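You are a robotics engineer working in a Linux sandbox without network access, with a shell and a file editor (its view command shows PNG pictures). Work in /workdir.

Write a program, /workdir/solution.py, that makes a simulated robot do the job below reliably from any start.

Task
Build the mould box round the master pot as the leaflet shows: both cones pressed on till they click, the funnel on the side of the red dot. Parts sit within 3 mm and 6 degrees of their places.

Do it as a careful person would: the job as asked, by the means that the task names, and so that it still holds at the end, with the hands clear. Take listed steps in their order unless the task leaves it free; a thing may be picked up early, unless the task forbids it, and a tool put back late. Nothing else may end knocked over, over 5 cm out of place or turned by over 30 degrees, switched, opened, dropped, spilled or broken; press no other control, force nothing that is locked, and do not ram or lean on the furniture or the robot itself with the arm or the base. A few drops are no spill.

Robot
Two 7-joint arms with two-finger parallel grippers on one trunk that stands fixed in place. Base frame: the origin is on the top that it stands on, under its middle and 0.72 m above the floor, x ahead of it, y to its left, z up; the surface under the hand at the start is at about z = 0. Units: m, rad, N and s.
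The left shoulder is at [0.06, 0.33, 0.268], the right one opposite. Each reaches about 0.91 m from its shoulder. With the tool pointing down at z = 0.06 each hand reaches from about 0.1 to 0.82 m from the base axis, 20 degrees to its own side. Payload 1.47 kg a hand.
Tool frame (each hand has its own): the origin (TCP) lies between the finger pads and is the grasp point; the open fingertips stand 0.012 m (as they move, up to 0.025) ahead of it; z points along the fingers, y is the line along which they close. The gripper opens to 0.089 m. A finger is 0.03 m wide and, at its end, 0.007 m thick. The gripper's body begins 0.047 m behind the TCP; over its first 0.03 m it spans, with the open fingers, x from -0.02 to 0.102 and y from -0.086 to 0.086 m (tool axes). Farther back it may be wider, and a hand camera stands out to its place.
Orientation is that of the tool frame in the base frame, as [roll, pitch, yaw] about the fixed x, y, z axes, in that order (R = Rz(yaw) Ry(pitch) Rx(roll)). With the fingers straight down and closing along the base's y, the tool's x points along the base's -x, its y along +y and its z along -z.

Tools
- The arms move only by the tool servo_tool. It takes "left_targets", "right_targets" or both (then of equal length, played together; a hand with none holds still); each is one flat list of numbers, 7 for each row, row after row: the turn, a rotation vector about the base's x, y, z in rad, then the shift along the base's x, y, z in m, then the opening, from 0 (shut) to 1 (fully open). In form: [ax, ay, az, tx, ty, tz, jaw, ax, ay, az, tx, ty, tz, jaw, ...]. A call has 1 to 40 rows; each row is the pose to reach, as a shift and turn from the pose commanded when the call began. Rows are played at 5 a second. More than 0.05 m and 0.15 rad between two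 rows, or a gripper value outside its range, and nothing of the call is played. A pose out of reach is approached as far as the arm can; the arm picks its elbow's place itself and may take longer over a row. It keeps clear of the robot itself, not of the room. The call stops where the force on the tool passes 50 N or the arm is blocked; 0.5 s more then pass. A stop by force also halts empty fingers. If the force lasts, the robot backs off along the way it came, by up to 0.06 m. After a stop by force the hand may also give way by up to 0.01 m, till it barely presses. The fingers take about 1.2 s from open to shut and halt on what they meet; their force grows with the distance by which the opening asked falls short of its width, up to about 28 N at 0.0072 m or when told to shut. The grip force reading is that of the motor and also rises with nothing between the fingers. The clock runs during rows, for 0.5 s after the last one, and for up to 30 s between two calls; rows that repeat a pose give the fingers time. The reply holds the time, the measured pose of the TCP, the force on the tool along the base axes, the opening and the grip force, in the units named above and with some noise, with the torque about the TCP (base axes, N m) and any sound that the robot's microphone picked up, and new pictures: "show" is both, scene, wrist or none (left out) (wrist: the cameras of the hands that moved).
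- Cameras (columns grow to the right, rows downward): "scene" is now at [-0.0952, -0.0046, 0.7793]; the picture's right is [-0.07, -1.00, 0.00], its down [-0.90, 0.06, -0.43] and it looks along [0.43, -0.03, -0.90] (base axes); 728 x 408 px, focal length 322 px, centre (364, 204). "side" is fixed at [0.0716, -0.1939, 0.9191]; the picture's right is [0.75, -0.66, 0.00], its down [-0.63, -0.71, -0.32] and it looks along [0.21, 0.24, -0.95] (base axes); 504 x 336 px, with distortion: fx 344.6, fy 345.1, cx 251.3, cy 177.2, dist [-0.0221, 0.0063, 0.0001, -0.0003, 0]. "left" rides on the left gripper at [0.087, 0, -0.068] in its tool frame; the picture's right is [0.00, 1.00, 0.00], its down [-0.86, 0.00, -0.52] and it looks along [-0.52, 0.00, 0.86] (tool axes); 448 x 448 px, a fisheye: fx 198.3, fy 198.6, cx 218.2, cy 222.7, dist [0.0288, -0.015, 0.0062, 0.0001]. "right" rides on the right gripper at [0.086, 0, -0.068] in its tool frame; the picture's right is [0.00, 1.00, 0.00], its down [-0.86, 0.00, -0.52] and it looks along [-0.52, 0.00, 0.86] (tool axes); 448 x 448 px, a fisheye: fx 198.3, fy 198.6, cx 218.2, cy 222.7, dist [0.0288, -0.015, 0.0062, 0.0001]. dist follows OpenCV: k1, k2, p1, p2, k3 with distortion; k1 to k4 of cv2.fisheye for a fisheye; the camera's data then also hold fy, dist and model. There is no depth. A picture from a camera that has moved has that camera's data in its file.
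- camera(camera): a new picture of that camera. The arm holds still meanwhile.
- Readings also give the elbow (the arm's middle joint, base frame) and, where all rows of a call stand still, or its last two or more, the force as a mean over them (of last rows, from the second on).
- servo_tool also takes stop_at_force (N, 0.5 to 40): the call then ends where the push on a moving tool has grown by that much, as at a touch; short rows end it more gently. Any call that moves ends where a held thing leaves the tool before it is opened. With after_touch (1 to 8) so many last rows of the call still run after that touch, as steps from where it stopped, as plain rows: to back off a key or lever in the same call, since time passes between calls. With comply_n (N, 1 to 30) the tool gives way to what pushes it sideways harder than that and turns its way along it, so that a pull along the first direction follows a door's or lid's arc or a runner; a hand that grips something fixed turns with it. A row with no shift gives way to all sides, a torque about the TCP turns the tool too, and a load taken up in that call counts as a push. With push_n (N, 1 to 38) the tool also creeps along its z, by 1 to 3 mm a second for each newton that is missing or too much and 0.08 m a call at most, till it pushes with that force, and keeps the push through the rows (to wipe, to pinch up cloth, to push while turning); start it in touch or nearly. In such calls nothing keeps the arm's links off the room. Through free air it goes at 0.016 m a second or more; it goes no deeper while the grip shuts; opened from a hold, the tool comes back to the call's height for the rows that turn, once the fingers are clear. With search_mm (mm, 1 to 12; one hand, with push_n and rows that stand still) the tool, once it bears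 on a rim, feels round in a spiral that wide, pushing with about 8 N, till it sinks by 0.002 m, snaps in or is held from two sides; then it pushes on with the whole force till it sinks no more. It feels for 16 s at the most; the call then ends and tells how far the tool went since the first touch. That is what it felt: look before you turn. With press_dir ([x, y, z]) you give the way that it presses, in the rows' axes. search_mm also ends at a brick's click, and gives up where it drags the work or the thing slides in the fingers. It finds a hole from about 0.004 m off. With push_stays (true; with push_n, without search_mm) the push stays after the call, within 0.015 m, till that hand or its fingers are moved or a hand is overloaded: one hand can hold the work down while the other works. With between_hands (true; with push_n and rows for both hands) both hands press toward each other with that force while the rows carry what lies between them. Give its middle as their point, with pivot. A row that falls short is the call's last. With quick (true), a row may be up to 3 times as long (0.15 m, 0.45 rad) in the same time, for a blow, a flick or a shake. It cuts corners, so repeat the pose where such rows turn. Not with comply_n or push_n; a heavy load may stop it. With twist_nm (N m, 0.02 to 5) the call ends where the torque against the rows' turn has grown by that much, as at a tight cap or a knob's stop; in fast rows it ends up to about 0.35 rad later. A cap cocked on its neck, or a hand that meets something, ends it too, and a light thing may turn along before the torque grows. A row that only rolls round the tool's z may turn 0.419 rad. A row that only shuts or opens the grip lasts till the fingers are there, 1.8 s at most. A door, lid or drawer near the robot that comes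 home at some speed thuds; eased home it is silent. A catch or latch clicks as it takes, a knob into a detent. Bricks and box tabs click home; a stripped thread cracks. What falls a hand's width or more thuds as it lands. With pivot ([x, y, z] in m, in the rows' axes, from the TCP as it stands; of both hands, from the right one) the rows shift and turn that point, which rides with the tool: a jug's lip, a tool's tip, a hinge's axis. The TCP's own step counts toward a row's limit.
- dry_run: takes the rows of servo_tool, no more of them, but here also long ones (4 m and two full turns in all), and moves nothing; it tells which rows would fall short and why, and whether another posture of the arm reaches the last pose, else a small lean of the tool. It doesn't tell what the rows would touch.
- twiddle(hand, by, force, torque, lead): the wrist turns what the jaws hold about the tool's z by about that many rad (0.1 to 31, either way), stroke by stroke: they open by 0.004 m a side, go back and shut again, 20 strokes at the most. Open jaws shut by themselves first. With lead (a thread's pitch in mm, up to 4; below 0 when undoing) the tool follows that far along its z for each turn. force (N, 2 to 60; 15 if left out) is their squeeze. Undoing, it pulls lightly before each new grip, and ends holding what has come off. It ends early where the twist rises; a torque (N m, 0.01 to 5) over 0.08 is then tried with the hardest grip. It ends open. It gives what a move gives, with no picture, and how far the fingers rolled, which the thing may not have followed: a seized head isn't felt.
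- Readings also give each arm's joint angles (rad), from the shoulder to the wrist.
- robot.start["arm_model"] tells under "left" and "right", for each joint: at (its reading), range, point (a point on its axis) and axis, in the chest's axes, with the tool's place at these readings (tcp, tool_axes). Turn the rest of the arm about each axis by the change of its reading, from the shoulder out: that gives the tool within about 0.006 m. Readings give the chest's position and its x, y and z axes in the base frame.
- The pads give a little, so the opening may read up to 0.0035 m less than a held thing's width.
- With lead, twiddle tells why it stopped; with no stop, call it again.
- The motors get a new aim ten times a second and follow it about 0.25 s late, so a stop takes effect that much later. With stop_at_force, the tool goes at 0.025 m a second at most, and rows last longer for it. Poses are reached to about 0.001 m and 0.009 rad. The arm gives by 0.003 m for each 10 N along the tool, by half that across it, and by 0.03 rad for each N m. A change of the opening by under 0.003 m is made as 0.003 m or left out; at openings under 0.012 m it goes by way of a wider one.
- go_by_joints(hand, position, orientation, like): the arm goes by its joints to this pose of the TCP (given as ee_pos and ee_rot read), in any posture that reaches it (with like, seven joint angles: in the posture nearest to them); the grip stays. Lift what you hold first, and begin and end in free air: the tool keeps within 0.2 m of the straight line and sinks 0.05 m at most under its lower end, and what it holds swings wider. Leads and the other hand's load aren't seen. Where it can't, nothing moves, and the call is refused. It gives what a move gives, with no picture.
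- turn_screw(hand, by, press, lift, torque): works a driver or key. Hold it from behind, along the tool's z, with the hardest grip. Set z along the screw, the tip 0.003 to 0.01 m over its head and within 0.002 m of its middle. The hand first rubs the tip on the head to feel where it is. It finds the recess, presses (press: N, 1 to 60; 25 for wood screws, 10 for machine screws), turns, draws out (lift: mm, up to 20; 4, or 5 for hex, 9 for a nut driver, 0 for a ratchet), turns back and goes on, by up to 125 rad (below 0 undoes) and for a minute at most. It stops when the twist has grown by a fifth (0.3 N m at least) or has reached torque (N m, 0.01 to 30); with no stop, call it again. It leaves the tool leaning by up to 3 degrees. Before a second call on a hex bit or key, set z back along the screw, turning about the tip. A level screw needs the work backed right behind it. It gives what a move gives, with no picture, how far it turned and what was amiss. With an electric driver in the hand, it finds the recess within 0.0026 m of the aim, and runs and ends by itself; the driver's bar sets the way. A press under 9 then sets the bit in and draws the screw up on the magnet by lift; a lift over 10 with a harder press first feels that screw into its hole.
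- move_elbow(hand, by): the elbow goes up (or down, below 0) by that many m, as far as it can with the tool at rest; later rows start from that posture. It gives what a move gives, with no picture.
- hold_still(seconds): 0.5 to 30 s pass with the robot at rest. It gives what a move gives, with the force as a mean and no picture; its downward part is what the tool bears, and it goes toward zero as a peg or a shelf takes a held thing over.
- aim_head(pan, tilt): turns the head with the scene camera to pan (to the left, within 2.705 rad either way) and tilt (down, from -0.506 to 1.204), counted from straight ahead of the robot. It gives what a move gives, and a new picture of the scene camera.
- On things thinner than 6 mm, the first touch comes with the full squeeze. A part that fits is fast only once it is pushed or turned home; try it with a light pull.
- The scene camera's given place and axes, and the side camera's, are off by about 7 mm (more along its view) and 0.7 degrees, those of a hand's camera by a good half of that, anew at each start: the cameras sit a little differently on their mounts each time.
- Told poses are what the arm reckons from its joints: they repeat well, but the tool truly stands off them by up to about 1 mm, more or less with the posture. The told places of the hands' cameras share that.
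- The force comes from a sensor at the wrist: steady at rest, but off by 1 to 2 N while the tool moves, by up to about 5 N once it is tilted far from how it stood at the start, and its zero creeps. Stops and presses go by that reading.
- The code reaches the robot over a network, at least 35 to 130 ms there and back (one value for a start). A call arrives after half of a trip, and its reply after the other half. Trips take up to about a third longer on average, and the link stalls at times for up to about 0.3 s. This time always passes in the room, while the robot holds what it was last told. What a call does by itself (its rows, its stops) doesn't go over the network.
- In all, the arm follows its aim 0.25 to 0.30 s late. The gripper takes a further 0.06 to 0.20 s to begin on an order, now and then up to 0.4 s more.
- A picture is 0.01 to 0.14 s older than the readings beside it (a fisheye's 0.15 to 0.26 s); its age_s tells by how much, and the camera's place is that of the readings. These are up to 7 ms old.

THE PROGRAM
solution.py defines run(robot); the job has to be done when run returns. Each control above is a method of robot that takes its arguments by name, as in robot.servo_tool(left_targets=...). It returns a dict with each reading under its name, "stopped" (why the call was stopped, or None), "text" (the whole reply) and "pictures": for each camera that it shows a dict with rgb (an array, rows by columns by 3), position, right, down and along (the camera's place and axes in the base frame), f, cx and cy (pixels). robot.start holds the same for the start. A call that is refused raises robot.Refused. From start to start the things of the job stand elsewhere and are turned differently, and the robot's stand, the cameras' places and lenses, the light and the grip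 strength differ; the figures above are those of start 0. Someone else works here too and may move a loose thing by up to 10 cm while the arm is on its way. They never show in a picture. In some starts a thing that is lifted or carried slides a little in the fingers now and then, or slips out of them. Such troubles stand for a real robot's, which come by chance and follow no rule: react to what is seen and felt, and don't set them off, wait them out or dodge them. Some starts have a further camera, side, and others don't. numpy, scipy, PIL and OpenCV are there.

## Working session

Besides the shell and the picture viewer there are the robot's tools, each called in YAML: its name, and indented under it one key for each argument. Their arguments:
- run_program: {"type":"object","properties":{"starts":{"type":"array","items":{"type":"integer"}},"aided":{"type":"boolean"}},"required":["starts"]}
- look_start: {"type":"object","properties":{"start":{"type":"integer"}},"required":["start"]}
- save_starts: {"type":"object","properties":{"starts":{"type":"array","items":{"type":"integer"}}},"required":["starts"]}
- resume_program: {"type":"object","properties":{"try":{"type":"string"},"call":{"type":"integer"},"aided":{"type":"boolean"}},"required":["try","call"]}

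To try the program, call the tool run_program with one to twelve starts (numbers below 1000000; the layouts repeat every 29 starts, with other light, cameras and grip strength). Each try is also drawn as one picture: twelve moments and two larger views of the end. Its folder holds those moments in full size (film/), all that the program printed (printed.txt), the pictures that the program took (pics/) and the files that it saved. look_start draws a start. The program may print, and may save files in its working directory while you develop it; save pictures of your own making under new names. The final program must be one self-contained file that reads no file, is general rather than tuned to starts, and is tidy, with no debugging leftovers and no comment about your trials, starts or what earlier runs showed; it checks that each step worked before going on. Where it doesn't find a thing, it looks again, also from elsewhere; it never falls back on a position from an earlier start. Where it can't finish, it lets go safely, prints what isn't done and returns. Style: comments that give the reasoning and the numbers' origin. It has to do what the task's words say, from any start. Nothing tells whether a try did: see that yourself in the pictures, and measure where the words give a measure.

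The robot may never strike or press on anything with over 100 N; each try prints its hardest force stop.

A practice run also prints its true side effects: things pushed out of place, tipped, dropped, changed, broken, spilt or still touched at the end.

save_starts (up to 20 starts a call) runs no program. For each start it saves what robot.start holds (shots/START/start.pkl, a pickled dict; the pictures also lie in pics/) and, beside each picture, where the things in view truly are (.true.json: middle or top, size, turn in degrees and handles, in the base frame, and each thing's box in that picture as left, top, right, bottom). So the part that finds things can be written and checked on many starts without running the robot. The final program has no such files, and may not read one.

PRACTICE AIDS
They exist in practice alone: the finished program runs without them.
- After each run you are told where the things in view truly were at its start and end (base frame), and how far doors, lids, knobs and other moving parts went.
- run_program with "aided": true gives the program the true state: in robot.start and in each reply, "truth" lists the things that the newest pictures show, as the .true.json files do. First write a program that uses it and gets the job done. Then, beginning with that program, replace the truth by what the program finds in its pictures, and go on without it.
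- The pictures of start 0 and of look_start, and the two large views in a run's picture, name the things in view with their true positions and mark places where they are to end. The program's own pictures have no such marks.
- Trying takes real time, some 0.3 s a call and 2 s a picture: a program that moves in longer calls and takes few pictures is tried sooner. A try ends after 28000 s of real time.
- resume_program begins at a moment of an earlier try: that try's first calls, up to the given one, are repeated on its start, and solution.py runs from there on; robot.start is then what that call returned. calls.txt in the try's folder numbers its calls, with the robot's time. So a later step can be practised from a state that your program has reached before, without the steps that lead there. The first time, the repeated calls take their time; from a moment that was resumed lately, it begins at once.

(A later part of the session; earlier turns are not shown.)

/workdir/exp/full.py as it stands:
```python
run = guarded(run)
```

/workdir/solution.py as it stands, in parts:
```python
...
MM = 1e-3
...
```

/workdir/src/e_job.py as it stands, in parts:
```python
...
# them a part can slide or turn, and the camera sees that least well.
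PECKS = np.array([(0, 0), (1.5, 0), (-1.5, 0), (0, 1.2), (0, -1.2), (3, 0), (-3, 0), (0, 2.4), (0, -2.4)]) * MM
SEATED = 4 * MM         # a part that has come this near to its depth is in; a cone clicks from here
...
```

```bash
cd /workdir && cat src/d_hands.py
```

```text
# --------------------------------------------------------------------------- ways to take a part

# Where the pads pinch a part: the point (x, z) between them, the part's axis along which they
# close, and the width there (mm).  First those with which it can be built in, then those that
# only serve to move it aside or to hand it over.
PINCHES = {CONE: ([(0, 10, "y", 15)], []),
           POT: ([(0, 24, "y", 51)], []),
           PIN: ([(0, 50, "y", 20)], [(0, 18, "y", 6.6), (0, 30, "z", 60)]),
           FUNNEL: ([(0, 36, "y", 40)], []),
           BRIDGE: ([(x, 16, "y", 34) for x in (0, 15, -15, 30, -30)],
                    [(x, 16, "y", 34) for x in (45, -45, 56, -56)] + [(x, 16, "z", 16) for x in (20, -20)]),
           LONG_WALL: ([(x, 70, "y", 6) for x in (0, 15, -15, 28, -28, 40, -40, 54, -54)],
                       [(0, 14, "y", 6), (58, 20, "y", 6), (-58, 20, "y", 6), (20, 42, "z", 84), (-20, 42, "z", 84)]),
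           SHORT_WALL: ([(x, 64, "y", 6) for x in (0, 12, -12, 26, -26)],
                        [(0, 14, "y", 6), (49, 63, "y", 6), (-49, 63, "y", 6), (28, 42, "z", 84), (-28, 42, "z", 84)])}
# That point's place on the pads (along their x and back from the tip, mm) and the tilts of the
# tool (degrees, the best first), for a part that stands, or lies and is to be stood up.
STANDING = {CONE: (0, 4, [0, 15]), LONG_WALL: (0, 12, [0, 20, -15, 40, -30, 60]), SHORT_WALL: (0, 10, [0, 20, -15, 40])}
LYING = {CONE: (-10, 6, [-5, 0, 5]), PIN: (-7, 8, [-13, -7, 0, 7]), FUNNEL: (0, 9, [-10, 0, -20, 10]),
         POT: (0, 12, [-20, -10, -28])}
HEADINGS = np.arange(0, 360, 15) * DEG
SPARE = 16 * MM         # the open fingers leave this much more than a part's width
HOVER = 0.06            # from here a hand looks at the part before it goes down to it

Grasp = namedtuple("Grasp", "cost tool width opening")


def lies(pose):
    return abs(pose[2, 2]) < 0.7


def closing_lines(shape, pose, axis, anyhow):
    """The directions along which the fingers may close; a steep one would put a finger underneath."""
    if shape is CONE and anyhow:        # it is about as long as it is thick
        return map(level, HEADINGS)
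    if shape.spun and axis == "y":
        lines = [pose[:3, :3] @ level(angle) for angle in HEADINGS]
    else:
        lines = [sign * pose[:3, "xyz".index(axis)] for sign in (1, -1)]
    return [line for line in lines if abs(line[2]) < (0.85 if not shape.spun else 0.3 if anyhow else 0.2)]


def grasps(shape, pose, floor, anyhow=False):
    """Ways to take a part as it rests; `anyhow` adds those with which it can't be built in."""
    best_pad, from_tip, tilts = (LYING if lies(pose) else STANDING).get(shape, (0, 9, [0, 20, -15, 40, -25, 55]))
    pinches, pads = PINCHES[shape][0], [best_pad]
    if anyhow:
        pinches, best_pad, tilts = pinches + PINCHES[shape][1], 0, [0, 25, -15, 45, -25, 60]
        pads = [0, 4, -4, 8, -8, 12, -12] if shape is CONE else [0, 6, -6, 11, -11]
    for x, z, axis, width in pinches:
        point, width = carry(pose, np.array([x, 0, z]) * MM), width * MM
        for across in closing_lines(shape, pose, axis, anyhow):
            if shape is CONE and anyhow:
                width = np.ptp(carry(pose, shape.ridges[:, 0]) @ across)
            down = unit(across * across[2] - UP)
            square = from_axes(np.cross(across, down), across, down, point)
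            for (rank, tilt), pad in itertools.product(enumerate(tilts), pads):
                tool = square @ frame(turn=(0, tilt * DEG, 0)) @ frame((-pad * MM, 0, from_tip * MM - tip_ahead(width)))
                cost = 0.5 * rank + abs(x) / 25 + abs(pad - best_pad) / 20 + 4 * abs(across[2])
                for spare, extra in ((SPARE, 0), (SPARE / 2, 1.5)):
                    opening = min(width + spare, FULL_OPENING)
                    tips = min(lowest_points(tool, gripper_boxes(gap)[:2]).min() for gap in (width, opening))
                    lift = max(0, floor + 1.5 * MM - tips) / -down[2]
                    if lift < (from_tip - 3 * shape.spun) * MM:     # the pads must pass a round part's middle
                        yield Grasp(cost + extra, backed(tool, lift), width, opening)


def takeovers(shape, giver, width):
    """The grasps, in a part's frame, that keep clear of a gripper that holds it."""
    for grasp in sorted(grasps(shape, np.eye(4), -1), key=lambda grasp: grasp.cost):
        if grasp.opening > grasp.width + 0.9 * SPARE and all(
                gap_between((raised(grasp.tool, back), grasp.opening), (giver, width + 6 * MM)) > 3.5 * MM
                for back in (0, 0.015, 0.03, 0.05)):
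            yield grasp


def all_round(pose):
    """A round part's pose at each heading."""
    return [turned(pose, UP * heading, pose[:3, 3]) for heading in HEADINGS]


# --------------------------------------------------------------------------- getting about

PASSING_ROOM = 0.012    # on the move the arm lags, and strays from its line by some millimetres


class Mover:
    """Both arms, and how they get about among the things of the bench."""

    def __init__(self, robot):
        self.link = Link(robot)
        self.arms = [Arm(self.link, name) for name in ("left", "right")]
        self.bench = Bench()

    def other(self, arm):
        return self.arms[arm is self.arms[0]]

    def is_clear(self, arm, tool, opening, load, things):
        """Whether an arm may pass through a pose."""
        bodies = [(tool, gripper_boxes(opening))] + ([(tool @ load.held, load.shape.box)] if load else [])
        return (all(self.bench.gaps(*body, things).min() >= PASSING_ROOM for body in bodies)
                and self.forearm_has_room(tool, arm.posture(tool, sunk=True)))

    def forearm_has_room(self, tool, posture):
        """Behind a leaning tool, the forearm comes down among the things of the table."""
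        if not leans(tool):
            return True
        *_, bend, roll = posture
        forearm = tool @ spot(z=-WRIST_BEHIND, yaw=roll) @ frame((-WRIST_LINK, 0, 0), (0, bend, 0))
        things = [thing for thing in self.bench.things() if thing[0] is not COLUMN]
        return self.bench.gaps(forearm, FOREARM_BOXES, things).min() >= PASSING_ROOM

    def approach(self, arm, path, tool):
        """Follow a path to above a pose; tells whether the forearm lets the arm go on down to it."""
        arm.follow(path)
        # With the wrist bent backward, a higher elbow would only bring the wrist lower.
        if not self.forearm_has_room(tool, arm.wrist_joints) and arm.wrist_joints[1] > 0:
            trace("ELBOW", arm.reading("elbow"), arm.reading("joint angles"))  #DBG
            self.link.call("move_elbow", hand=arm.name, by=UPPER_ARM)
            trace("   now", arm.reading("elbow"), arm.reading("joint angles"))  #DBG
        if not self.forearm_has_room(tool, arm.wrist_joints): trace("ELBOW no room", arm.reading("joint angles"))  #DBG
        return self.forearm_has_room(tool, arm.wrist_joints)

    def leg(self, arm, start, end, opening, load, things):
        """A clear way between two poses, as low as may be: up, round the shoulder, down; or None.

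        At a height of 0.36 m even a hanging wall clears the leaflet, the tallest thing here.
        """
        lowest = max(start[2, 3], end[2, 3])
        for height in np.arange(lowest, max(lowest, 0.36) + 0.01, 0.025):
            first, last = (raised(pose, height - pose[2, 3]) for pose in (start, end))
            arc = arm.swing(first, last)
            if all(self.is_clear(arm, pose, opening, load, things) for pose in arc):
                # The corners are repeated, as the arm lags and would cut them.
                return [*line(start, first), first, *arc, last, *line(last, end)]
        return None

    def routes(self, arm, start, end, opening, load, things):
        """Clear ways to a pose, the easiest first.

        A wrist that leans while it swings can pass through its straight posture and flip, so
        it may stay upright on the way.  Cramped places are best reached low, from out in front.
        """
        low, high = sorted((start, end), key=lambda pose: pose[2, 3])
        choices = [[]]
        for height in [high[2, 3] + 0.02, 0.2] if load and high[2, 3] < 0.16 else [0.2]:
            front = np.array([0.32, 0.1 * arm.side, height])
            choices += [[shifted(low, front - low[:3, 3])], [tool_pose(front, -0.7 * arm.side)]]
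        steep = [upright(pose) for pose in (start, end) if leans(pose)]
        if steep:
            choices += [steep, steep[:1], steep[1:]][:2 * len(steep) - 1]

        def cost(corners):
            arc = [pose for pair in zip(corners, corners[1:]) for pose in arm.swing(*pair)]
            height = max(corner[2, 3] for corner in corners) if load else 0     # a load may fall
            return max(map(arm.strain, arc[::2])) + 0.03 * len(arc) + 15 * height

        for corners in sorted(([start, *vias, end] for vias in choices), key=cost):
            legs = [self.leg(arm, *pair, opening, load, things) for pair in zip(corners, corners[1:])]
            if all(legs) and all(self.is_clear(arm, via, opening, load, things) for via in corners[1:-1]):
                if load and load.width: trace(f"   route vias {len(corners) - 2} rows {sum(map(len, legs))} top {max(pose[2, 3] for pose in sum(legs, [])):.3f}")  #DBG
                yield sum(legs, [])

    def way_to(self, arm, end, opening, things, *then):
        """A clear path to a pose from which the arm could also follow some further paths, or None."""
        return next((path for path in self.routes(arm, arm.pose, end, opening, arm.load, things)
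                     if arm.reaches(path, *then)), None)

    def park(self, arm):
        if arm.is_near(arm.park):
            return
        if not arm.is_near(arm.ready):
            path = self.way_to(arm, arm.ready, arm.opening, self.bench.things())
            if path:
                arm.follow(path)
            else:
                arm.feel(raised(arm.pose, max(0, 0.33 - arm.pose[2, 3])), 10, 5 * MM)
                if arm.pose[2, 3] < 0.2:
                    raise Trouble(f"the {arm.name} arm has no clear way out")
        trace("park", arm.name, arm.reading("joint angles"))  #DBG
        arm.go_plainly(arm.park)

    def call_up(self, arm):
        """Have an arm ready for work, in a plain posture."""
        if not arm.load and arm.is_wound_up():
            trace("unwind", arm.name, arm.reading("joint angles"))  #DBG
            self.park(arm)
        if arm.is_near(arm.park):
            arm.go_plainly(arm.ready)

    def make_way(self, arm):
        """One arm works at a time."""
        self.park(self.other(arm))
        self.call_up(arm)

    def effort(self, arm, tool):
        """The cost of a pose to an arm: its strain, and a little for the way there."""
        here, there = arm.polar(arm.pose), arm.polar(tool)
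        return arm.strain(tool) + 0.2 * abs(here[3] - there[3]) + 1.5 * apart(arm.pose, tool)[0]

    def go_to_best(self, arms, tools, hover, opening, costs=0):
        """Go to above the best of some tool poses; returns the arm and that pose's index."""
        things = self.bench.things()
        costs = np.add(costs, [self.bench.crowding(tool, opening, things) for tool in tools])
        options = [(self.effort(arm, tool) + costs[k], k, arm) for arm in arms for k, tool in enumerate(tools)]
        for cost, k, arm in sorted(options, key=lambda option: option[0])[:24]:
            if cost < np.inf and self.forearm_has_room(tools[k], arm.posture(tools[k])):
                self.make_way(arm)
                above = raised(tools[k], hover)
                path = self.way_to(arm, above, opening, things, line(above, tools[k]))
                if path:
                    arm.jaw = arm.jaw if arm.load else opening / FULL_OPENING
                    if self.approach(arm, path, tools[k]):
                        return arm, k
        raise Trouble("no clear pose is in reach")

    def go_to_see(self, arms, point, height, ahead, headings):
        """Bring a camera to a height over a point and so far ahead of it; returns the arm.

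        Where that is cramped, it may be higher, farther back, or tilted to look straight down.
        """
        tools, costs = [], []
        for heading, more, back, tilt in itertools.product(headings, (0, 0.04, 0.08), (0, 0.05), (0, 30)):
            tool = tool_pose(point + UP * (height + more) + level(heading) * (ahead - back), heading, tilt * DEG)
            tools.append(tool @ frame(-HAND_CAMERA[:3, 3]))
            costs.append(more * 50 + back * 40 + tilt / 20)
        return self.go_to_best(arms, tools, 0, FULL_OPENING, costs)[0]

    def go_over(self, point, height):
        return self.go_to_see(self.arms, point, height, 0.02, HEADINGS[::2])

    def look(self, arm):
        view = arm.look()
        self.bench.survey(view)
        trace_view(self, view)  #DBG
        return view

    def look_round(self, arms, point, height):
        """Pictures of a point from three sides, or as many as can be reached."""
        views, bearing = [], azimuth(point - arms[0].shoulder)
        for roll, rise in ((1.7, 0), (0, 0.05), (-1.7, 0)):
            with contextlib.suppress(Trouble):
                headings = bearing + roll + np.array([0, 0.3, -0.3])
                views.append(self.go_to_see(arms, point, height + rise, 0.066, headings).look())
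        return views


# --------------------------------------------------------------------------- finding parts

class Finder(Mover):
    """Finds a part and makes sure how it lies."""

    def __init__(self, robot):
        super().__init__(robot)
        self.mirages = []       # places where a close look showed no such part

    def searches(self, shape):
        """Look farther each time: with the scene camera, then with the hands all over the table."""
        yield
        self.bench.tumbled.add(shape)
        for arm in self.arms:
            self.park(arm)
        self.bench.survey(View(self.link.picture("scene")))
        yield
        middle = self.bench.plate[:3, 3]
        for point in [middle, *(np.array([x, middle[1] + y, 0]) for x, side in ((0.17, 1), (0.42, -1))
                                for y in np.array([-0.33, -0.11, 0.11, 0.33]) * side)]:
            with contextlib.suppress(Trouble):
                self.look(self.go_over(point, 0.23))
            yield
        self.mirages = []

    def locate(self, shape):
        """The part of a kind to take next: one that has fallen, else a well known one near the plate."""
        bench = self.bench

        def rank(thing):
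            later = thing.grade == SURE if shape in bench.tumbled else thing.grade == GLIMPSED
            return later, norm(thing.centre - bench.plate[:3, 3])

        def is_mirage(thing):
            return thing.grade < SURE and any(norm(thing.centre - place) < 0.02 for place in self.mirages)

        for _ in self.searches(shape):
            things = [thing for thing in bench.of(shape) if not is_mirage(thing)]
< truncated lines 288-315 >
...thing.grade < SURE:
            sides = self.look_round([arm, self.other(arm)], thing.centre, height + 0.02)
            self.make_out(thing, [view, *sides], seats)
            trace_view(self, view)  #DBG
        return thing

    def make_out(self, thing, views, seats):
        """Find how a thing lies, be it in any way at all, from several pictures."""
        bench, shape, seen = self.bench, thing.shape, {}
        for view in views:
            line_of_sight = unit(thing.centre - view.eye)
            near = [blob for blob in bench.blobs(view, shape)
                    if norm(np.cross(blob - view.eye, line_of_sight)).min() < 0.6 * shape.radius + 0.015]
            if near:
                seen[view] = np.vstack(near)
        likely = [*seats, *bench.free_slots(shape), *([thing.pose] if thing.grade == FITTED else [])]
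        likely = [pose for pose in likely if norm(carry(pose, colour_centre(shape)) - thing.centre) < 0.08]
        if len(seen) > 1:
            fit = identify_tumbled(list(seen), list(seen.values()), shape, likely, bench.round_about(shape))
            trace_fit("tumbled", fit)  #DBG
            thing.pose, thing.grade = (fit.pose, SURE) if fit.merit > POOR_FIT else (thing.pose, GLIMPSED)
        elif thing.grade == FITTED:     # in a cramped place, the view from above has to do
            thing.grade = SURE
        if thing.grade < SURE:
            self.mirages.append(thing.centre)
            bench.loose.remove(thing)
            raise Trouble("it could not be made out")
        bench.loose = [other for other in bench.loose if other.shape is not shape or other.grade > GLIMPSED
                       or norm(other.centre - thing.centre) > shape.radius]
        bench.tumbled.discard(shape)


# --------------------------------------------------------------------------- taking and carrying

MEETING = np.array([0.33, 0, 0.24])     # where the hands meet: clear of trunk, box and leaflet


class Hands(Finder):
    """Takes parts, carries them, and puts them down."""

    def __init__(self, robot):
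        super().__init__(robot)
        self.failed = []        # the tool poses of grasps that came to nothing
        self.handled = None     # the shape that the fingers have been at in this attempt

    def room_for(self, grasp, thing):
        """The crowding of a grasp, with the fingers open and shut."""
        bench = self.bench
        cost = bench.crowding(grasp.tool, grasp.opening, bench.things())
        if cost < np.inf and bench.crowding(grasp.tool, grasp.width, bench.things(without=thing)) == np.inf:
            return np.inf
        return cost + 2 * sum((apart(grasp.tool, tool) < (0.006, 0.2)).all() for tool in self.failed)

    def options(self, thing, goals, anyhow):
        """(cost, arm, grasp, the tool's pose at a goal), the best first.  Without goals, a hand-over follows."""
        bench, others = self.bench, self.bench.things(without=thing)
        picks = [(grasp.cost + room + self.effort(arm, grasp.tool), arm, grasp)
                 for grasp in grasps(thing.shape, thing.pose, bench.floor_under(thing.centre), anyhow)
                 for room in [self.room_for(grasp, thing)] if room < np.inf for arm in self.arms]
        picks.sort(key=lambda pick: pick[0])
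        trace(f"   {len(picks)} picks")  #DBG
        if not goals:
            return ((cost, arm, grasp, None) for cost, arm, grasp in picks[:200]
                    if any(takeovers(thing.shape, inverse(thing.pose) @ grasp.tool, grasp.width)))
        options, rooms = [], {}
        for (cost, arm, grasp), goal in itertools.product(picks[:80], goals):
            place = goal @ inverse(thing.pose) @ grasp.tool
            key = arm, np.round(place, 3).tobytes()
            if key not in rooms:        # from below, the camera would not see the seat
                rooms[key] = np.inf if place[2, 0] < -0.5 else bench.crowding(place, grasp.width + SPARE, others)
                rooms[key] += arm.strain(place) if rooms[key] < np.inf else 0
            if rooms[key] < np.inf:
                options.append((cost + rooms[key] + 0.1 * apart(grasp.tool, place)[1], arm, grasp, place))
        return sorted(options, key=lambda option: option[0])

    def plan(self, thing, goals, anyhow):
        """The best way to take a thing: the arm, the grasp, and the path to above it; or None.

        The robot is asked about the whole errand, as the way to one pose decides the posture
        in which the arm goes on to the next.
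        """
        things, others = self.bench.things(), self.bench.things(without=thing)
        refused = []
        for _, arm, grasp, place in self.options(thing, goals, anyhow):
            ends = [tool for tool in (grasp.tool, place) if tool is not None]
            if (any(other is arm and (apart(pose, tool) < (0.015, 0.25)).all()
                    for other, pose in refused for tool in ends)
                    or not all(self.forearm_has_room(tool, arm.posture(tool)) for tool in ends)):
                continue
            self.make_way(arm)
            above = backed(grasp.tool, HOVER)
            dip = line(above, grasp.tool), line(grasp.tool, raised(above, 0.04))
            free = all(self.bench.crowding(backed(grasp.tool, back), grasp.opening, things) < np.inf
                       for back in (0.01, 0.025, HOVER))
            path = free and self.way_to(arm, above, grasp.opening, things, *dip)
            if path and (place is None or any(
                    arm.reaches(path, *dip, onward, line(onward[-1], place))
                    for onward in self.routes(arm, dip[1][-1], raised(place, HOVER), grasp.width,
                                              Load(thing.shape, inverse(grasp.tool) @ thing.pose, 0), others))):
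                trace(f"plan {arm.name} pick {show(grasp.tool)} open {grasp.opening * 1000:.0f} place {show(place)} refused {len(refused)}")  #DBG
                return arm, grasp, path
            refused.append((arm, place if path else grasp.tool))
            if len(refused) > 60:
                break
        trace(f"no plan: refused {len(refused)}")  #DBG
        return None

    def take(self, thing, goals, anyhow=False):
        """Pick a thing up in a way that suits one of the goal poses; returns the arm, or None if there is none."""
        plan = self.plan(thing, goals, anyhow)
        if not plan:
            return None
        arm, grasp, path = plan
        arm.jaw = grasp.opening / FULL_OPENING
        if not self.approach(arm, path, grasp.tool):
            self.failed.append(grasp.tool)
            raise Trouble("the forearm has no room")
        tool = self.refine(arm, thing) @ grasp.tool
        self.failed.append(tool)
        thing.grade, self.handled = GLIMPSED, thing.shape       # a grasp that fails may move it
        arm.move(backed(tool, HOVER))
        self.close_on(arm, thing, grasp._replace(tool=tool), backed(tool, 3 * MM))
        self.failed.pop()
        arm.move(backed(arm.pose, 0.04), 0.015)
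        return arm

    def refine(self, arm, thing):
        """Measure a thing from just above its grasp; returns the correction of its pose."""
        view, shape, before = arm.look(), thing.shape, thing.pose
        if shape in WALLS:      # in the rack it may lean a little
            freedom = dict(shift=(0.003, 0.003, 0.001 if lies(before) else 0.0003), turn=(0.02, 0.003, 0.02),
                           axes=before[:3, :3])
        else:
            freedom = dict(shift=(0.003, 0.003, 0), turn=(0, 0, 0.01))
        fit = fit_free([view], shape, before, reaches=[7, 4, 3, 2 if shape in WALLS else 3],
                       others=self.bench.things(without=thing), **freedom)
        trace_fit("found", fit)  #DBG
        if fit.merit < FAIR_FIT or fit.count < 12:
            thing.grade = GLIMPSED
        thing.pose = fit.pose
        self.bench.survey(view)
        if thing.grade < SURE or thing not in self.bench.loose or apart(fit.pose, before)[1] > 1:
            raise Trouble("it is not as it was")
        return fit.pose @ inverse(before)

    def close_on(self, arm, thing, grasp, near):
        """Feel the way to a grasp, by way of a pose near it, and shut the fingers on the thing.

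        The force reading is off by up to 2 N on the move, so 3 N is the lightest sure touch.
        """
        if arm.feel(near, 4, 5 * MM):
            raise Trouble("the fingers touched something on the way to it")
        arm.settle(near)
        arm.feel(grasp.tool, 3)
        arm.grip(0)
        trace(f"gripped {arm.opening * 1000:.1f} of {grasp.width * 1000:.0f}; off {np.round((arm.pose - grasp.tool)[:3, 3] * 1000, 1)} F {arm.reading('force')}")  #DBG
        # The pads give by up to 3.5 mm, and a cone that is taken askew turns straight.
        least = (15 * MM if thing.shape is CONE else grasp.width) - 4.5 * MM
        if not least < arm.opening < grasp.width + 2.5 * MM:
            arm.grip(grasp.opening)
            raise Trouble("the fingers did not close on it")
        held = inverse(arm.pose) @ thing.pose
        held[1, 3] -= carry(inverse(arm.pose), grasp.tool[:3, 3])[1]      # the fingers centre what they take
        arm.load = Load(thing.shape, held, arm.opening)
        self.bench.loose = [other for other in self.bench.loose if other is not thing]

    def bring(self, arm, goals, hover):
        """Carry the load to above the best of its goal poses, which is returned."""
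        tools = [goal @ inverse(arm.load.held) for goal in goals]
        return goals[self.go_to_best([arm], tools, hover, min(arm.opening + SPARE, FULL_OPENING))[1]]

    def let_go(self, arm, pose):
        """Leave the load at a pose and rise from it; returns it as a loose thing."""
        thing, arm.load = Loose(arm.load.shape, pose), None
        self.bench.loose.append(thing)
        arm.grip(arm.opening + SPARE)
        arm.move(backed(arm.pose, 0.025), 0.01)
        arm.move(raised(arm.pose, HOVER - 0.025))
        return thing

    def put_down(self, arm, goals):
        """Set the load down gently at one of some poses."""
        goal = self.bring(arm, goals, 0.02)
        arm.feel(raised(goal @ inverse(arm.load.held), -2 * MM), 2, 2 * MM)
        trace("put down", np.round((arm.pose @ arm.load.held - goal)[:3, 3] * 1000, 1))  #DBG
        self.let_go(arm, goal)
        self.look(arm)

    def free_spot(self, shape, pose, without=None):
        """A part's pose, at each heading, where the table has the most room and both arms reach well."""
        bench, centre = self.bench, carry(pose, colour_centre(shape))
        points = np.vstack([carry(place, other.skin[::3]) for other, place in bench.things(without)])
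        spots = grid_on((0, bench.plate[1, 3], 0), level(0), level(np.pi / 2), ((0.16, 0.5), (-0.38, 0.1)), 0.02)
        spots = spots[norm(spots - centre) > 0.03]
        room = np.minimum(cKDTree(points[:, :2]).query(spots[:, :2])[0], shape.radius + 0.06)
        target = spots[(room - 0.1 * norm(spots - (0.33, 0, 0))).argmax()]
        pose = shifted(pose, target - (*centre[:2], carry(pose, shape.ridges[:, 0])[:, 2].min()))
        return [turned(pose, UP * heading, target) for heading in HEADINGS]

    def move_aside(self, thing):
        """Put a thing that can't be taken properly where, and turned so, that it can."""
        poses = self.free_spot(thing.shape, thing.pose, thing)
        others = self.bench.things(without=thing)
        costs = [min((grasp.cost + self.bench.crowding(grasp.tool, grasp.opening, others)
                      + min(arm.strain(grasp.tool) for arm in self.arms)
                      for grasp in grasps(thing.shape, pose, 0) if grasp.tool[:3, 0] @ pose[:3, 2] > -0.7),
                     default=0) for pose in poses]
        goals = [pose for pose, cost in zip(poses, costs) if cost <= min(costs) + 1]
        arm = self.take(thing, goals, anyhow=True)
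        if arm:
            self.put_down(arm, goals)
        return bool(arm)

    def meetings(self, giver, goals):
        """(the giver's pose, the part's pose, the taker's grasp in the part's frame), the best first."""
        taker, (shape, held, width), things = self.other(giver), giver.load, self.bench.things()
        takes = []
        for grasp in itertools.islice(takeovers(shape, inverse(held), width), 12):
            takes.append((grasp.cost + min(taker.strain(goal @ grasp.tool)
                                           + self.bench.crowding(goal @ grasp.tool, grasp.opening, things)
                                           for goal in goals), grasp))
        options = []
        for heading, tilt, roll in itertools.product(HEADINGS, (0, 45, 90), (0, 45, -45, 90, -90)):
            giving = tool_pose(MEETING, heading, tilt * DEG) @ frame(turn=(roll * DEG, 0, 0))
            strain = giver.strain(giving)
            if (strain > 2 or giving[1, 2] * giver.side > 0.1
                    or not self.is_clear(giver, giving, width, giver.load, things)):
                continue
            for cost, grasp in takes:       # each hand comes from its own side, and not from below
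                taking = giving @ held @ grasp.tool
                if taking[1, 2] * taker.side < 0.1 and taking[2, 2] < 0.2:
                    cost += strain + taker.strain(taking) + giving[2, 2] + taking[2, 2]
                    options.append((cost, giving, giving @ held, grasp))
        return [option[1:] for option in sorted(options, key=lambda option: option[0]) if option[0] < np.inf]

    def hand_over(self, giver, goals):
        """Pass the load to the other hand, which takes it the right way up; returns that arm."""
        taker, shape, things = self.other(giver), giver.load.shape, self.bench.things()
        for giving, pose, grasp in self.meetings(giver, goals)[:24]:
            path = self.way_to(giver, giving, giver.opening, things)
            if not path:
                continue
            giver.follow(path)
            self.call_up(taker)
            before = pose @ raised(grasp.tool, 0.08)
            path = self.way_to(taker, before, grasp.opening, [*things, (shape, pose)], line(before, pose @ grasp.tool))
            if path:
                break
        else:
            raise Trouble("the hands can't meet")
        trace("meeting", show(giving), show(pose @ grasp.tool))  #DBG
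        taker.jaw = grasp.opening / FULL_OPENING
        taker.follow(path)
        fit = fit_free([giver.look(), taker.look()], shape, pose, 0.003, 0.05, [10, 6, 4, 3])
        trace_fit("handed", fit)  #DBG
        pose = fit.pose if fit.merit > FAIR_FIT and apart(fit.pose, pose)[1] < 1 else pose
        taker.move(pose @ raised(grasp.tool, 0.05))
        self.close_on(taker, Loose(shape, pose), grasp._replace(tool=pose @ grasp.tool),
                      pose @ raised(grasp.tool, 3 * MM))
        giver.load = None
        giver.grip(giver.opening + SPARE)
        giver.move(giver.pose @ spot(z=-0.05), 0.01)
        giver.move(giver.pose @ spot(z=-0.05))
        return taker
```

```bash
cd /workdir && python3 - <<'EOF'
from tools.edit import *
sub('e_job.py', "PECKS = np.array([(0, 0), (1.5, 0), (-1.5, 0), (0, 1.2), (0, -1.2), (3, 0), (-3, 0), (0, 2.4), (0, -2.4)]) * MM",
 "PECKS = np.array([(0, 0), (-1.5, 0), (1.5, 0), (0, 1.2), (0, -1.2), (-3, 0), (3, 0), (0, 2.4), (0, -2.4)]) * MM")
EOF
cp -r src src_v6 && ./build.sh exp/full.py && wc -l solution.py
```

```text
2473 solution.py
```

run_program:
  starts: [111,112,113,114,115,116,117,118,119,120,121,122]
  aided: true

```text
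start 111: the program ran to its end; ended at 591 s after 438 calls; force stops 0; side effects: none; picture: runs/044_start111/film.png
truly, at the start (base frame, m): master pot middle [0.208, -0.237, 0.024], turned 85.0 degrees; long wall middle [0.257, 0.215, 0.046], turned -90.0 degrees; short wall middle [0.367, 0.215, 0.046], turned -90.0 degrees; long wall middle [0.312, 0.215, 0.046], turned -90.0 degrees; short wall middle [0.422, 0.215, 0.046], turned -90.0 degrees; pouring bridge middle [0.298, -0.324, 0.012], turned 168.0 degrees; weight pin middle [0.178, 0.103, 0.01], turned -145.0 degrees; small funnel middle [0.432, -0.1, 0.014], turned -161.0 degrees; register cone middle [0.347, -0.219, 0.007], turned 165.0 degrees; register cone middle [0.215, 0.017, 0.007], turned 54.0 degrees; mould box leaflet middle [0.608, -0.007, 0.128], turned -89.0 degrees
truly, at the end (base frame, m): master pot middle [0.338, -0.001, 0.04], turned 104.0 degrees; long wall middle [0.293, 0.0, 0.046], turned -90.0 degrees; short wall middle [0.337, -0.053, 0.046], turned 180.0 degrees; long wall middle [0.381, 0.0, 0.046], turned -90.0 degrees; short wall middle [0.337, 0.053, 0.046], turned 0.0 degrees; pouring bridge middle [0.336, -0.001, 0.084], turned -90.0 degrees; weight pin middle [0.336, -0.001, 0.094], turned -162.0 degrees; small funnel middle [0.336, -0.036, 0.104], turned -44.0 degrees; register cone middle [0.31, 0.036, 0.026], turned -158.0 degrees; register cone middle [0.364, -0.036, 0.026], turned 133.0 degrees
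The mould box is built.
finished, real 626s

start 112: the program ran to its end; ended at 654 s after 483 calls; force stops 0; side effects: none; picture: runs/044_start112/film.png
truly, at the start (base frame, m): master pot middle [0.468, 0.1, 0.024], turned 139.0 degrees; long wall middle [0.257, 0.265, 0.046], turned -90.0 degrees; short wall middle [0.367, 0.265, 0.046], turned -90.0 degrees; long wall middle [0.312, 0.265, 0.046], turned -90.0 degrees; short wall middle [0.422, 0.265, 0.046], turned -90.0 degrees; pouring bridge middle [0.434, -0.129, 0.012], turned 73.0 degrees; weight pin middle [0.265, -0.288, 0.01], turned -60.0 degrees; small funnel middle [0.333, -0.187, 0.021], turned 75.0 degrees; register cone middle [0.15, -0.169, 0.007], turned 97.0 degrees; register cone middle [0.463, 0.003, 0.007], turned 168.0 degrees; mould box leaflet middle [0.625, 0.068, 0.128], turned -91.0 degrees
truly, at the end (base frame, m): master pot middle [0.338, 0.05, 0.04], turned 122.0 degrees; long wall middle [0.293, 0.05, 0.046], turned -90.0 degrees; short wall middle [0.337, -0.003, 0.046], turned -180.0 degrees; long wall middle [0.381, 0.05, 0.046], turned -90.0 degrees; short wall middle [0.337, 0.103, 0.046], turned 0.0 degrees; pouring bridge middle [0.338, 0.05, 0.084], turned -90.0 degrees; weight pin middle [0.338, 0.05, 0.094], turned -36.0 degrees; small funnel middle [0.338, 0.013, 0.104], turned 123.0 degrees; register cone middle [0.31, 0.086, 0.026], turned 138.0 degrees; register cone middle [0.364, 0.014, 0.026], turned -60.0 degrees
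The mould box is built.
finished, real 678s

start 113: the program ran to its end; ended at 752 s after 528 calls; force stops 0; side effects: none; picture: runs/044_start113/film.png
truly, at the start (base frame, m): master pot middle [0.198, 0.036, 0.024], turned 37.0 degrees; long wall middle [0.257, 0.215, 0.046], turned -90.0 degrees; short wall middle [0.367, 0.215, 0.046], turned -90.0 degrees; long wall middle [0.312, 0.215, 0.046], turned -90.0 degrees; short wall middle [0.422, 0.215, 0.046], turned -90.0 degrees; pouring bridge middle [0.542, -0.297, 0.012], turned -139.0 degrees; weight pin middle [0.252, -0.251, 0.01], turned -77.0 degrees; small funnel middle [0.42, -0.108, 0.021], turned -61.0 degrees; register cone middle [0.138, -0.033, 0.007], turned 45.0 degrees; register cone middle [0.516, -0.212, 0.007], turned -16.0 degrees; mould box leaflet middle [0.614, 0.033, 0.128], turned -94.0 degrees
truly, at the end (base frame, m): master pot middle [0.336, 0.001, 0.04], turned 20.0 degrees; long wall middle [0.293, 0.001, 0.046], turned -90.0 degrees; short wall middle [0.337, -0.053, 0.046], turned -180.0 degrees; long wall middle [0.381, 0.001, 0.046], turned -90.0 degrees; short wall middle [0.337, 0.053, 0.046], turned 180.0 degrees; pouring bridge middle [0.338, -0.001, 0.084], turned -90.0 degrees; weight pin middle [0.338, -0.001, 0.094], turned 172.0 degrees; small funnel middle [0.337, -0.036, 0.104], turned 18.0 degrees; register cone middle [0.364, -0.036, 0.026], turned -62.0 degrees; register cone middle [0.31, 0.036, 0.026], turned -32.0 degrees
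The mould box is built.
finished, real 755s

start 114: the program ran to its end; ended at 614 s after 365 calls; force stops 0; side effects: none; picture: runs/044_start114/film.png
truly, at the start (base frame, m): master pot middle [0.118, 0.093, 0.024], turned -109.0 degrees; long wall middle [0.207, 0.315, 0.046], turned -90.0 degrees; short wall middle [0.317, 0.315, 0.046], turned -90.0 degrees; long wall middle [0.262, 0.315, 0.046], turned -90.0 degrees; short wall middle [0.372, 0.315, 0.046], turned -90.0 degrees; pouring bridge middle [0.086, -0.065, 0.012], turned -96.0 degrees; weight pin middle [0.237, -0.091, 0.01], turned 174.0 degrees; small funnel middle [0.481, -0.105, 0.021], turned 171.0 degrees; register cone middle [0.183, 0.103, 0.007], turned -70.0 degrees; register cone middle [0.179, 0.029, 0.007], turned 100.0 degrees; mould box leaflet middle [0.533, 0.179, 0.128], turned -93.0 degrees
truly, at the end (base frame, m): master pot middle [0.117, 0.093, 0.024], turned -109.0 degrees; long wall middle [0.207, 0.315, 0.046], turned -90.0 degrees; short wall middle [0.317, 0.315, 0.046], turned -90.0 degrees; long wall middle [0.262, 0.315, 0.046], turned -90.0 degrees; short wall middle [0.372, 0.315, 0.046], turned -90.0 degrees; pouring bridge middle [0.086, -0.065, 0.012], turned -96.0 degrees; weight pin middle [0.237, -0.091, 0.01], turned 174.0 degrees; small funnel middle [0.481, -0.105, 0.021], turned 171.0 degrees; register cone middle [0.341, -0.079, 0.007], turned 114.0 degrees; register cone middle [0.187, 0.031, 0.007], turned 20.0 degrees; spiral plate middle [0.246, -0.798, 0.013], turned -100.0 degrees
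Stopped at the first cone: the fingers touched something on the way to it.
Not in place: the first cone, the second cone, the pot, the first long wall, the second long wall, the first short wall, the second short wall, the bridge, the weight pin, the funnel.
finished, real 606s

start 115: the program ran to its end; ended at 596 s after 455 calls; force stops 0; side effects: none; picture: runs/044_start115/film.png
truly, at the start (base frame, m): master pot middle [0.313, -0.078, 0.024], turned 167.0 degrees; long wall middle [0.257, 0.315, 0.046], turned -90.0 degrees; short wall middle [0.367, 0.315, 0.046], turned -90.0 degrees; long wall middle [0.312, 0.315, 0.046], turned -90.0 degrees; short wall middle [0.422, 0.315, 0.046], turned -90.0 degrees; pouring bridge middle [0.438, -0.179, 0.012], turned -156.0 degrees; weight pin middle [0.229, -0.031, 0.01], turned 69.0 degrees; small funnel middle [0.415, -0.053, 0.021], turned -103.0 degrees; register cone middle [0.083, 0.041, 0.007], turned -52.0 degrees; register cone middle [0.19, 0.09, 0.007], turned -122.0 degrees; mould box leaflet middle [0.615, 0.155, 0.128], turned -92.0 degrees
truly, at the end (base frame, m): master pot middle [0.338, 0.099, 0.04], turned -180.0 degrees; long wall middle [0.293, 0.1, 0.046], turned -90.0 degrees; short wall middle [0.337, 0.047, 0.046], turned 0.0 degrees; long wall middle [0.381, 0.1, 0.046], turned -90.0 degrees; short wall middle [0.337, 0.153, 0.046], turned -180.0 degrees; pouring bridge middle [0.337, 0.099, 0.084], turned -90.0 degrees; weight pin middle [0.336, 0.099, 0.094], turned 144.0 degrees; small funnel middle [0.337, 0.063, 0.104], turned -81.0 degrees; register cone middle [0.31, 0.136, 0.026], turned 150.0 degrees; register cone middle [0.364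, 0.064, 0.026], turned 135.0 degrees
The mould box is built.
finished, real 641s

start 116: the program ran to its end; ended at 594 s after 456 calls; force stops 0; side effects: none; picture: runs/044_start116/film.png
truly, at the start (base frame, m): master pot middle [0.454, -0.089, 0.024], turned 87.0 degrees; long wall middle [0.257, 0.215, 0.046], turned -90.0 degrees; short wall middle [0.367, 0.215, 0.046], turned -90.0 degrees; long wall middle [0.312, 0.215, 0.046], turned -90.0 degrees; short wall middle [0.422, 0.215, 0.046], turned -90.0 degrees; pouring bridge middle [0.138, -0.078, 0.012], turned 133.0 degrees; weight pin middle [0.281, -0.202, 0.01], turned 63.0 degrees; small funnel middle [0.253, -0.311, 0.021], turned -108.0 degrees; register cone middle [0.308, -0.133, 0.007], turned 166.0 degrees; register cone middle [0.39, -0.146, 0.007], turned 33.0 degrees; mould box leaflet middle [0.635, -0.001, 0.128], turned -91.0 degrees; sliding pin middle [0.327, -0.515, 0.016], turned -83.0 degrees; votive mould middle [0.417, -0.54, 0.025], turned 90.0 degrees; sliding pin middle [0.267, -0.515, 0.016], turned -91.0 degrees
truly, at the end (base frame, m): master pot middle [0.337, 0.001, 0.04], turned 108.0 degrees; long wall middle [0.293, 0.001, 0.046], turned -90.0 degrees; short wall middle [0.337, -0.053, 0.046], turned -180.0 degrees; long wall middle [0.381, 0.001, 0.046], turned -90.0 degrees; short wall middle [0.337, 0.053, 0.046], turned -180.0 degrees; pouring bridge middle [0.338, 0.001, 0.084], turned -90.0 degrees; weight pin middle [0.338, 0.0, 0.094], turned -140.0 degrees; small funnel middle [0.338, -0.035, 0.104], turned -63.0 degrees; register cone middle [0.364, -0.036, 0.026], turned -48.0 degrees; register cone middle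 [0.31, 0.036, 0.026], turned -85.0 degrees
The mould box is built.
finished, real 609s

start 117: the program ran to its end; ended at 637 s after 445 calls; force stops 0; side effects: none; picture: runs/044_start117/film.png
truly, at the start (base frame, m): master pot middle [0.324, 0.026, 0.024], turned 37.0 degrees; long wall middle [0.257, 0.415, 0.046], turned -90.0 degrees; short wall middle [0.367, 0.415, 0.046], turned -90.0 degrees; long wall middle [0.312, 0.415, 0.046], turned -90.0 degrees; short wall middle [0.422, 0.415, 0.046], turned -90.0 degrees; pouring bridge middle [0.177, -0.106, 0.012], turned -22.0 degrees; weight pin middle [0.163, 0.212, 0.01], turned -3.0 degrees; small funnel middle [0.081, 0.088, 0.021], turned 92.0 degrees; register cone middle [0.214, 0.202, 0.007], turned -71.0 degrees; register cone middle [0.211, 0.115, 0.007], turned 92.0 degrees; mould box leaflet middle [0.58, 0.218, 0.128], turned -95.0 degrees
truly, at the end (base frame, m): master pot middle [0.337, 0.201, 0.04], turned 49.0 degrees; long wall middle [0.293, 0.2, 0.046], turned 90.0 degrees; short wall middle [0.337, 0.147, 0.046], turned 0.0 degrees; long wall middle [0.381, 0.201, 0.046], turned -90.0 degrees; short wall middle [0.337, 0.253, 0.046], turned -180.0 degrees; pouring bridge middle [0.337, 0.201, 0.084], turned -90.0 degrees; weight pin middle [0.337, 0.201, 0.094], turned -6.0 degrees; small funnel middle [0.337, 0.165, 0.104], turned 112.0 degrees; register cone middle [0.364, 0.164, 0.026], turned -60.0 degrees; register cone middle [0.31, 0.236, 0.026], turned -66.0 degrees
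The mould box is built.
finished, real 635s

start 118: the program ran to its end; ended at 598 s after 452 calls; force stops 0; side effects: none; picture: runs/044_start118/film.png
truly, at the start (base frame, m): master pot middle [0.425, -0.204, 0.024], turned -12.0 degrees; long wall middle [0.207, 0.265, 0.046], turned -90.0 degrees; short wall middle [0.317, 0.265, 0.046], turned -90.0 degrees; long wall middle [0.262, 0.265, 0.046], turned -90.0 degrees; short wall middle [0.372, 0.265, 0.046], turned -90.0 degrees; pouring bridge middle [0.142, -0.195, 0.012], turned -127.0 degrees; weight pin middle [0.396, -0.111, 0.01], turned 91.0 degrees; small funnel middle [0.183, 0.017, 0.021], turned -52.0 degrees; register cone middle [0.217, -0.074, 0.007], turned -37.0 degrees; register cone middle [0.147, 0.123, 0.007], turned -149.0 degrees; mould box leaflet middle [0.574, 0.092, 0.128], turned -87.0 degrees
truly, at the end (base frame, m): master pot middle [0.287, 0.05, 0.04], turned 20.0 degrees; long wall middle [0.243, 0.05, 0.046], turned -90.0 degrees; short wall middle [0.287, -0.003, 0.046], turned 180.0 degrees; long wall middle [0.331, 0.05, 0.046], turned -90.0 degrees; short wall middle [0.287, 0.103, 0.046], turned 0.0 degrees; pouring bridge middle [0.288, 0.05, 0.084], turned -90.0 degrees; weight pin middle [0.288, 0.051, 0.094], turned -50.0 degrees; small funnel middle [0.288, 0.014, 0.104], turned -7.0 degrees; register cone middle [0.314, 0.014, 0.026], turned -52.0 degrees; register cone middle [0.26, 0.086, 0.026], turned -42.0 degrees; spiral plate middle [0.246, -0.848, 0.013], turned -100.0 degrees
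The mould box is built.
finished, real 624s

start 119: the program ran to its end; ended at 650 s after 458 calls; force stops 0; side effects: none; picture: runs/044_start119/film.png
truly, at the start (base frame, m): master pot middle [0.153, 0.091, 0.024], turned -132.0 degrees; long wall middle [0.257, 0.315, 0.046], turned -90.0 degrees; short wall middle [0.367, 0.315, 0.046], turned -90.0 degrees; long wall middle [0.312, 0.315, 0.046], turned -90.0 degrees; short wall middle [0.422, 0.315, 0.046], turned -90.0 degrees; pouring bridge middle [0.443, -0.106, 0.012], turned 123.0 degrees; weight pin middle [0.186, -0.061, 0.01], turned -152.0 degrees; small funnel middle [0.112, -0.014, 0.021], turned 117.0 degrees; register cone middle [0.093, 0.171, 0.007], turned -88.0 degrees; register cone middle [0.362, -0.037, 0.007], turned -152.0 degrees; mould box leaflet middle [0.612, 0.038, 0.128], turned -92.0 degrees
truly, at the end (base frame, m): master pot middle [0.336, 0.1, 0.04], turned -151.0 degrees; long wall middle [0.293, 0.1, 0.046], turned -90.0 degrees; short wall middle [0.337, 0.047, 0.046], turned 0.0 degrees; long wall middle [0.381, 0.101, 0.046], turned -90.0 degrees; short wall middle [0.337, 0.153, 0.046], turned -180.0 degrees; pouring bridge middle [0.337, 0.1, 0.084], turned -90.0 degrees; weight pin middle [0.337, 0.101, 0.094], turned -158.0 degrees; small funnel middle [0.338, 0.064, 0.104], turned 55.0 degrees; register cone middle [0.31, 0.136, 0.026], turned -55.0 degrees; register cone middle [0.364, 0.064, 0.026], turned 145.0 degrees
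The mould box is built.
finished, real 662s

start 120: the program ran to its end; ended at 620 s after 463 calls; force stops 0; side effects: none; picture: runs/044_start120/film.png
truly, at the start (base frame, m): master pot middle [0.45, -0.01, 0.024], turned 166.0 degrees; long wall middle [0.257, 0.265, 0.046], turned -90.0 degrees; short wall middle [0.367, 0.265, 0.046], turned -90.0 degrees; long wall middle [0.312, 0.265, 0.046], turned -90.0 degrees; short wall middle [0.422, 0.265, 0.046], turned -90.0 degrees; pouring bridge middle [0.357, -0.143, 0.012], turned 16.0 degrees; weight pin middle [0.115, -0.237, 0.01], turned -119.0 degrees; small funnel middle [0.087, -0.061, 0.021], turned 163.0 degrees; register cone middle [0.453, -0.134, 0.007], turned -30.0 degrees; register cone middle [0.493, -0.194, 0.007], turned 11.0 degrees; mould box leaflet middle [0.604, 0.153, 0.128], turned -91.0 degrees; votive mould middle [0.417, -0.49, 0.025], turned 90.0 degrees; sliding pin middle [0.327, -0.465, 0.016], turned -83.0 degrees; sliding pin middle [0.267, -0.465, 0.016], turned -91.0 degrees
truly, at the end (base frame, m): master pot middle [0.336, 0.05, 0.04], turned 177.0 degrees; long wall middle [0.293, 0.05, 0.046], turned -90.0 degrees; short wall middle [0.337, -0.003, 0.046], turned -180.0 degrees; long wall middle [0.381, 0.05, 0.046], turned -90.0 degrees; short wall middle [0.337, 0.103, 0.046], turned 0.0 degrees; pouring bridge middle [0.338, 0.049, 0.084], turned -90.0 degrees; weight pin middle [0.338, 0.048, 0.094], turned -151.0 degrees; small funnel middle [0.338, 0.013, 0.104], turned 132.0 degrees; register cone middle [0.364, 0.014, 0.026], turned 156.0 degrees; register cone middle [0.31, 0.086, 0.026], turned 140.0 degrees
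The mould box is built.
finished, real 637s

start 121: the program ran to its end; ended at 734 s after 534 calls; force stops 0; side effects: none; picture: runs/044_start121/film.png
truly, at the start (base frame, m): master pot middle [0.285, -0.229, 0.024], turned 58.0 degrees; long wall middle [0.257, 0.165, 0.046], turned -90.0 degrees; short wall middle [0.367, 0.165, 0.046], turned -90.0 degrees; long wall middle [0.312, 0.165, 0.046], turned -90.0 degrees; short wall middle [0.422, 0.165, 0.046], turned -90.0 degrees; pouring bridge middle [0.433, -0.207, 0.012], turned -92.0 degrees; weight pin middle [0.396, -0.344, 0.01], turned -2.0 degrees; small funnel middle [0.141, -0.266, 0.021], turned 56.0 degrees; register cone middle [0.323, 0.063, 0.007], turned -20.0 degrees; register cone middle [0.572, -0.225, 0.007], turned 42.0 degrees; mould box leaflet middle [0.622, 0.045, 0.128], turned -88.0 degrees; votive mould middle [0.417, -0.59, 0.025], turned 90.0 degrees; sliding pin middle [0.327, -0.565, 0.016], turned -83.0 degrees; sliding pin middle [0.327, -0.62, 0.016], turned -87.0 degrees; sliding pin middle [0.267, -0.565, 0.016], turned -91.0 degrees; votive stand leaflet middle [0.621, -0.75, 0.128], turned -90.0 degrees
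truly, at the end (base frame, m): master pot middle [0.337, -0.05, 0.04], turned 82.0 degrees; long wall middle [0.293, -0.05, 0.046], turned -90.0 degrees; short wall middle [0.337, -0.103, 0.046], turned -180.0 degrees; long wall middle [0.381, -0.05, 0.046], turned -90.0 degrees; short wall middle [0.337, 0.003, 0.046], turned -180.0 degrees; pouring bridge middle [0.338, -0.05, 0.084], turned -90.0 degrees; weight pin middle [0.338, -0.05, 0.094], turned -144.0 degrees; small funnel middle [0.338, -0.086, 0.104], turned 98.0 degrees; register cone middle [0.364, -0.086, 0.026], turned -43.0 degrees; register cone middle [0.31, -0.014, 0.026], turned 158.0 degrees
The mould box is built.
finished, real 742s

start 122: the program ran to its end; ended at 653 s after 526 calls; force stops 0; side effects: none; picture: runs/044_start122/film.png
truly, at the start (base frame, m): master pot middle [0.182, -0.094, 0.024], turned -113.0 degrees; long wall middle [0.257, 0.315, 0.046], turned -90.0 degrees; short wall middle [0.367, 0.315, 0.046], turned -90.0 degrees; long wall middle [0.312, 0.315, 0.046], turned -90.0 degrees; short wall middle [0.422, 0.315, 0.046], turned -90.0 degrees; pouring bridge middle [0.36, -0.247, 0.012], turned -178.0 degrees; weight pin middle [0.218, 0.124, 0.01], turned 120.0 degrees; small funnel middle [0.485, 0.146, 0.021], turned -63.0 degrees; register cone middle [0.427, 0.096, 0.007], turned -25.0 degrees; register cone middle [0.456, 0.003, 0.007], turned 93.0 degrees; mould box leaflet middle [0.63, 0.181, 0.128], turned -88.0 degrees
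truly, at the end (base frame, m): master pot middle [0.337, 0.099, 0.04], turned -116.0 degrees; long wall middle [0.293, 0.1, 0.046], turned -90.0 degrees; short wall middle [0.337, 0.047, 0.046], turned 0.0 degrees; long wall middle [0.381, 0.1, 0.046], turned -90.0 degrees; short wall middle [0.337, 0.153, 0.046], turned -180.0 degrees; pouring bridge middle [0.337, 0.1, 0.084], turned -90.0 degrees; weight pin middle [0.337, 0.1, 0.094], turned 126.0 degrees; small funnel middle [0.337, 0.065, 0.104], turned -64.0 degrees; register cone middle [0.31, 0.136, 0.026], turned -18.0 degrees; register cone middle [0.364, 0.064, 0.026], turned -59.0 degrees
The mould box is built.
finished, real 674s
```

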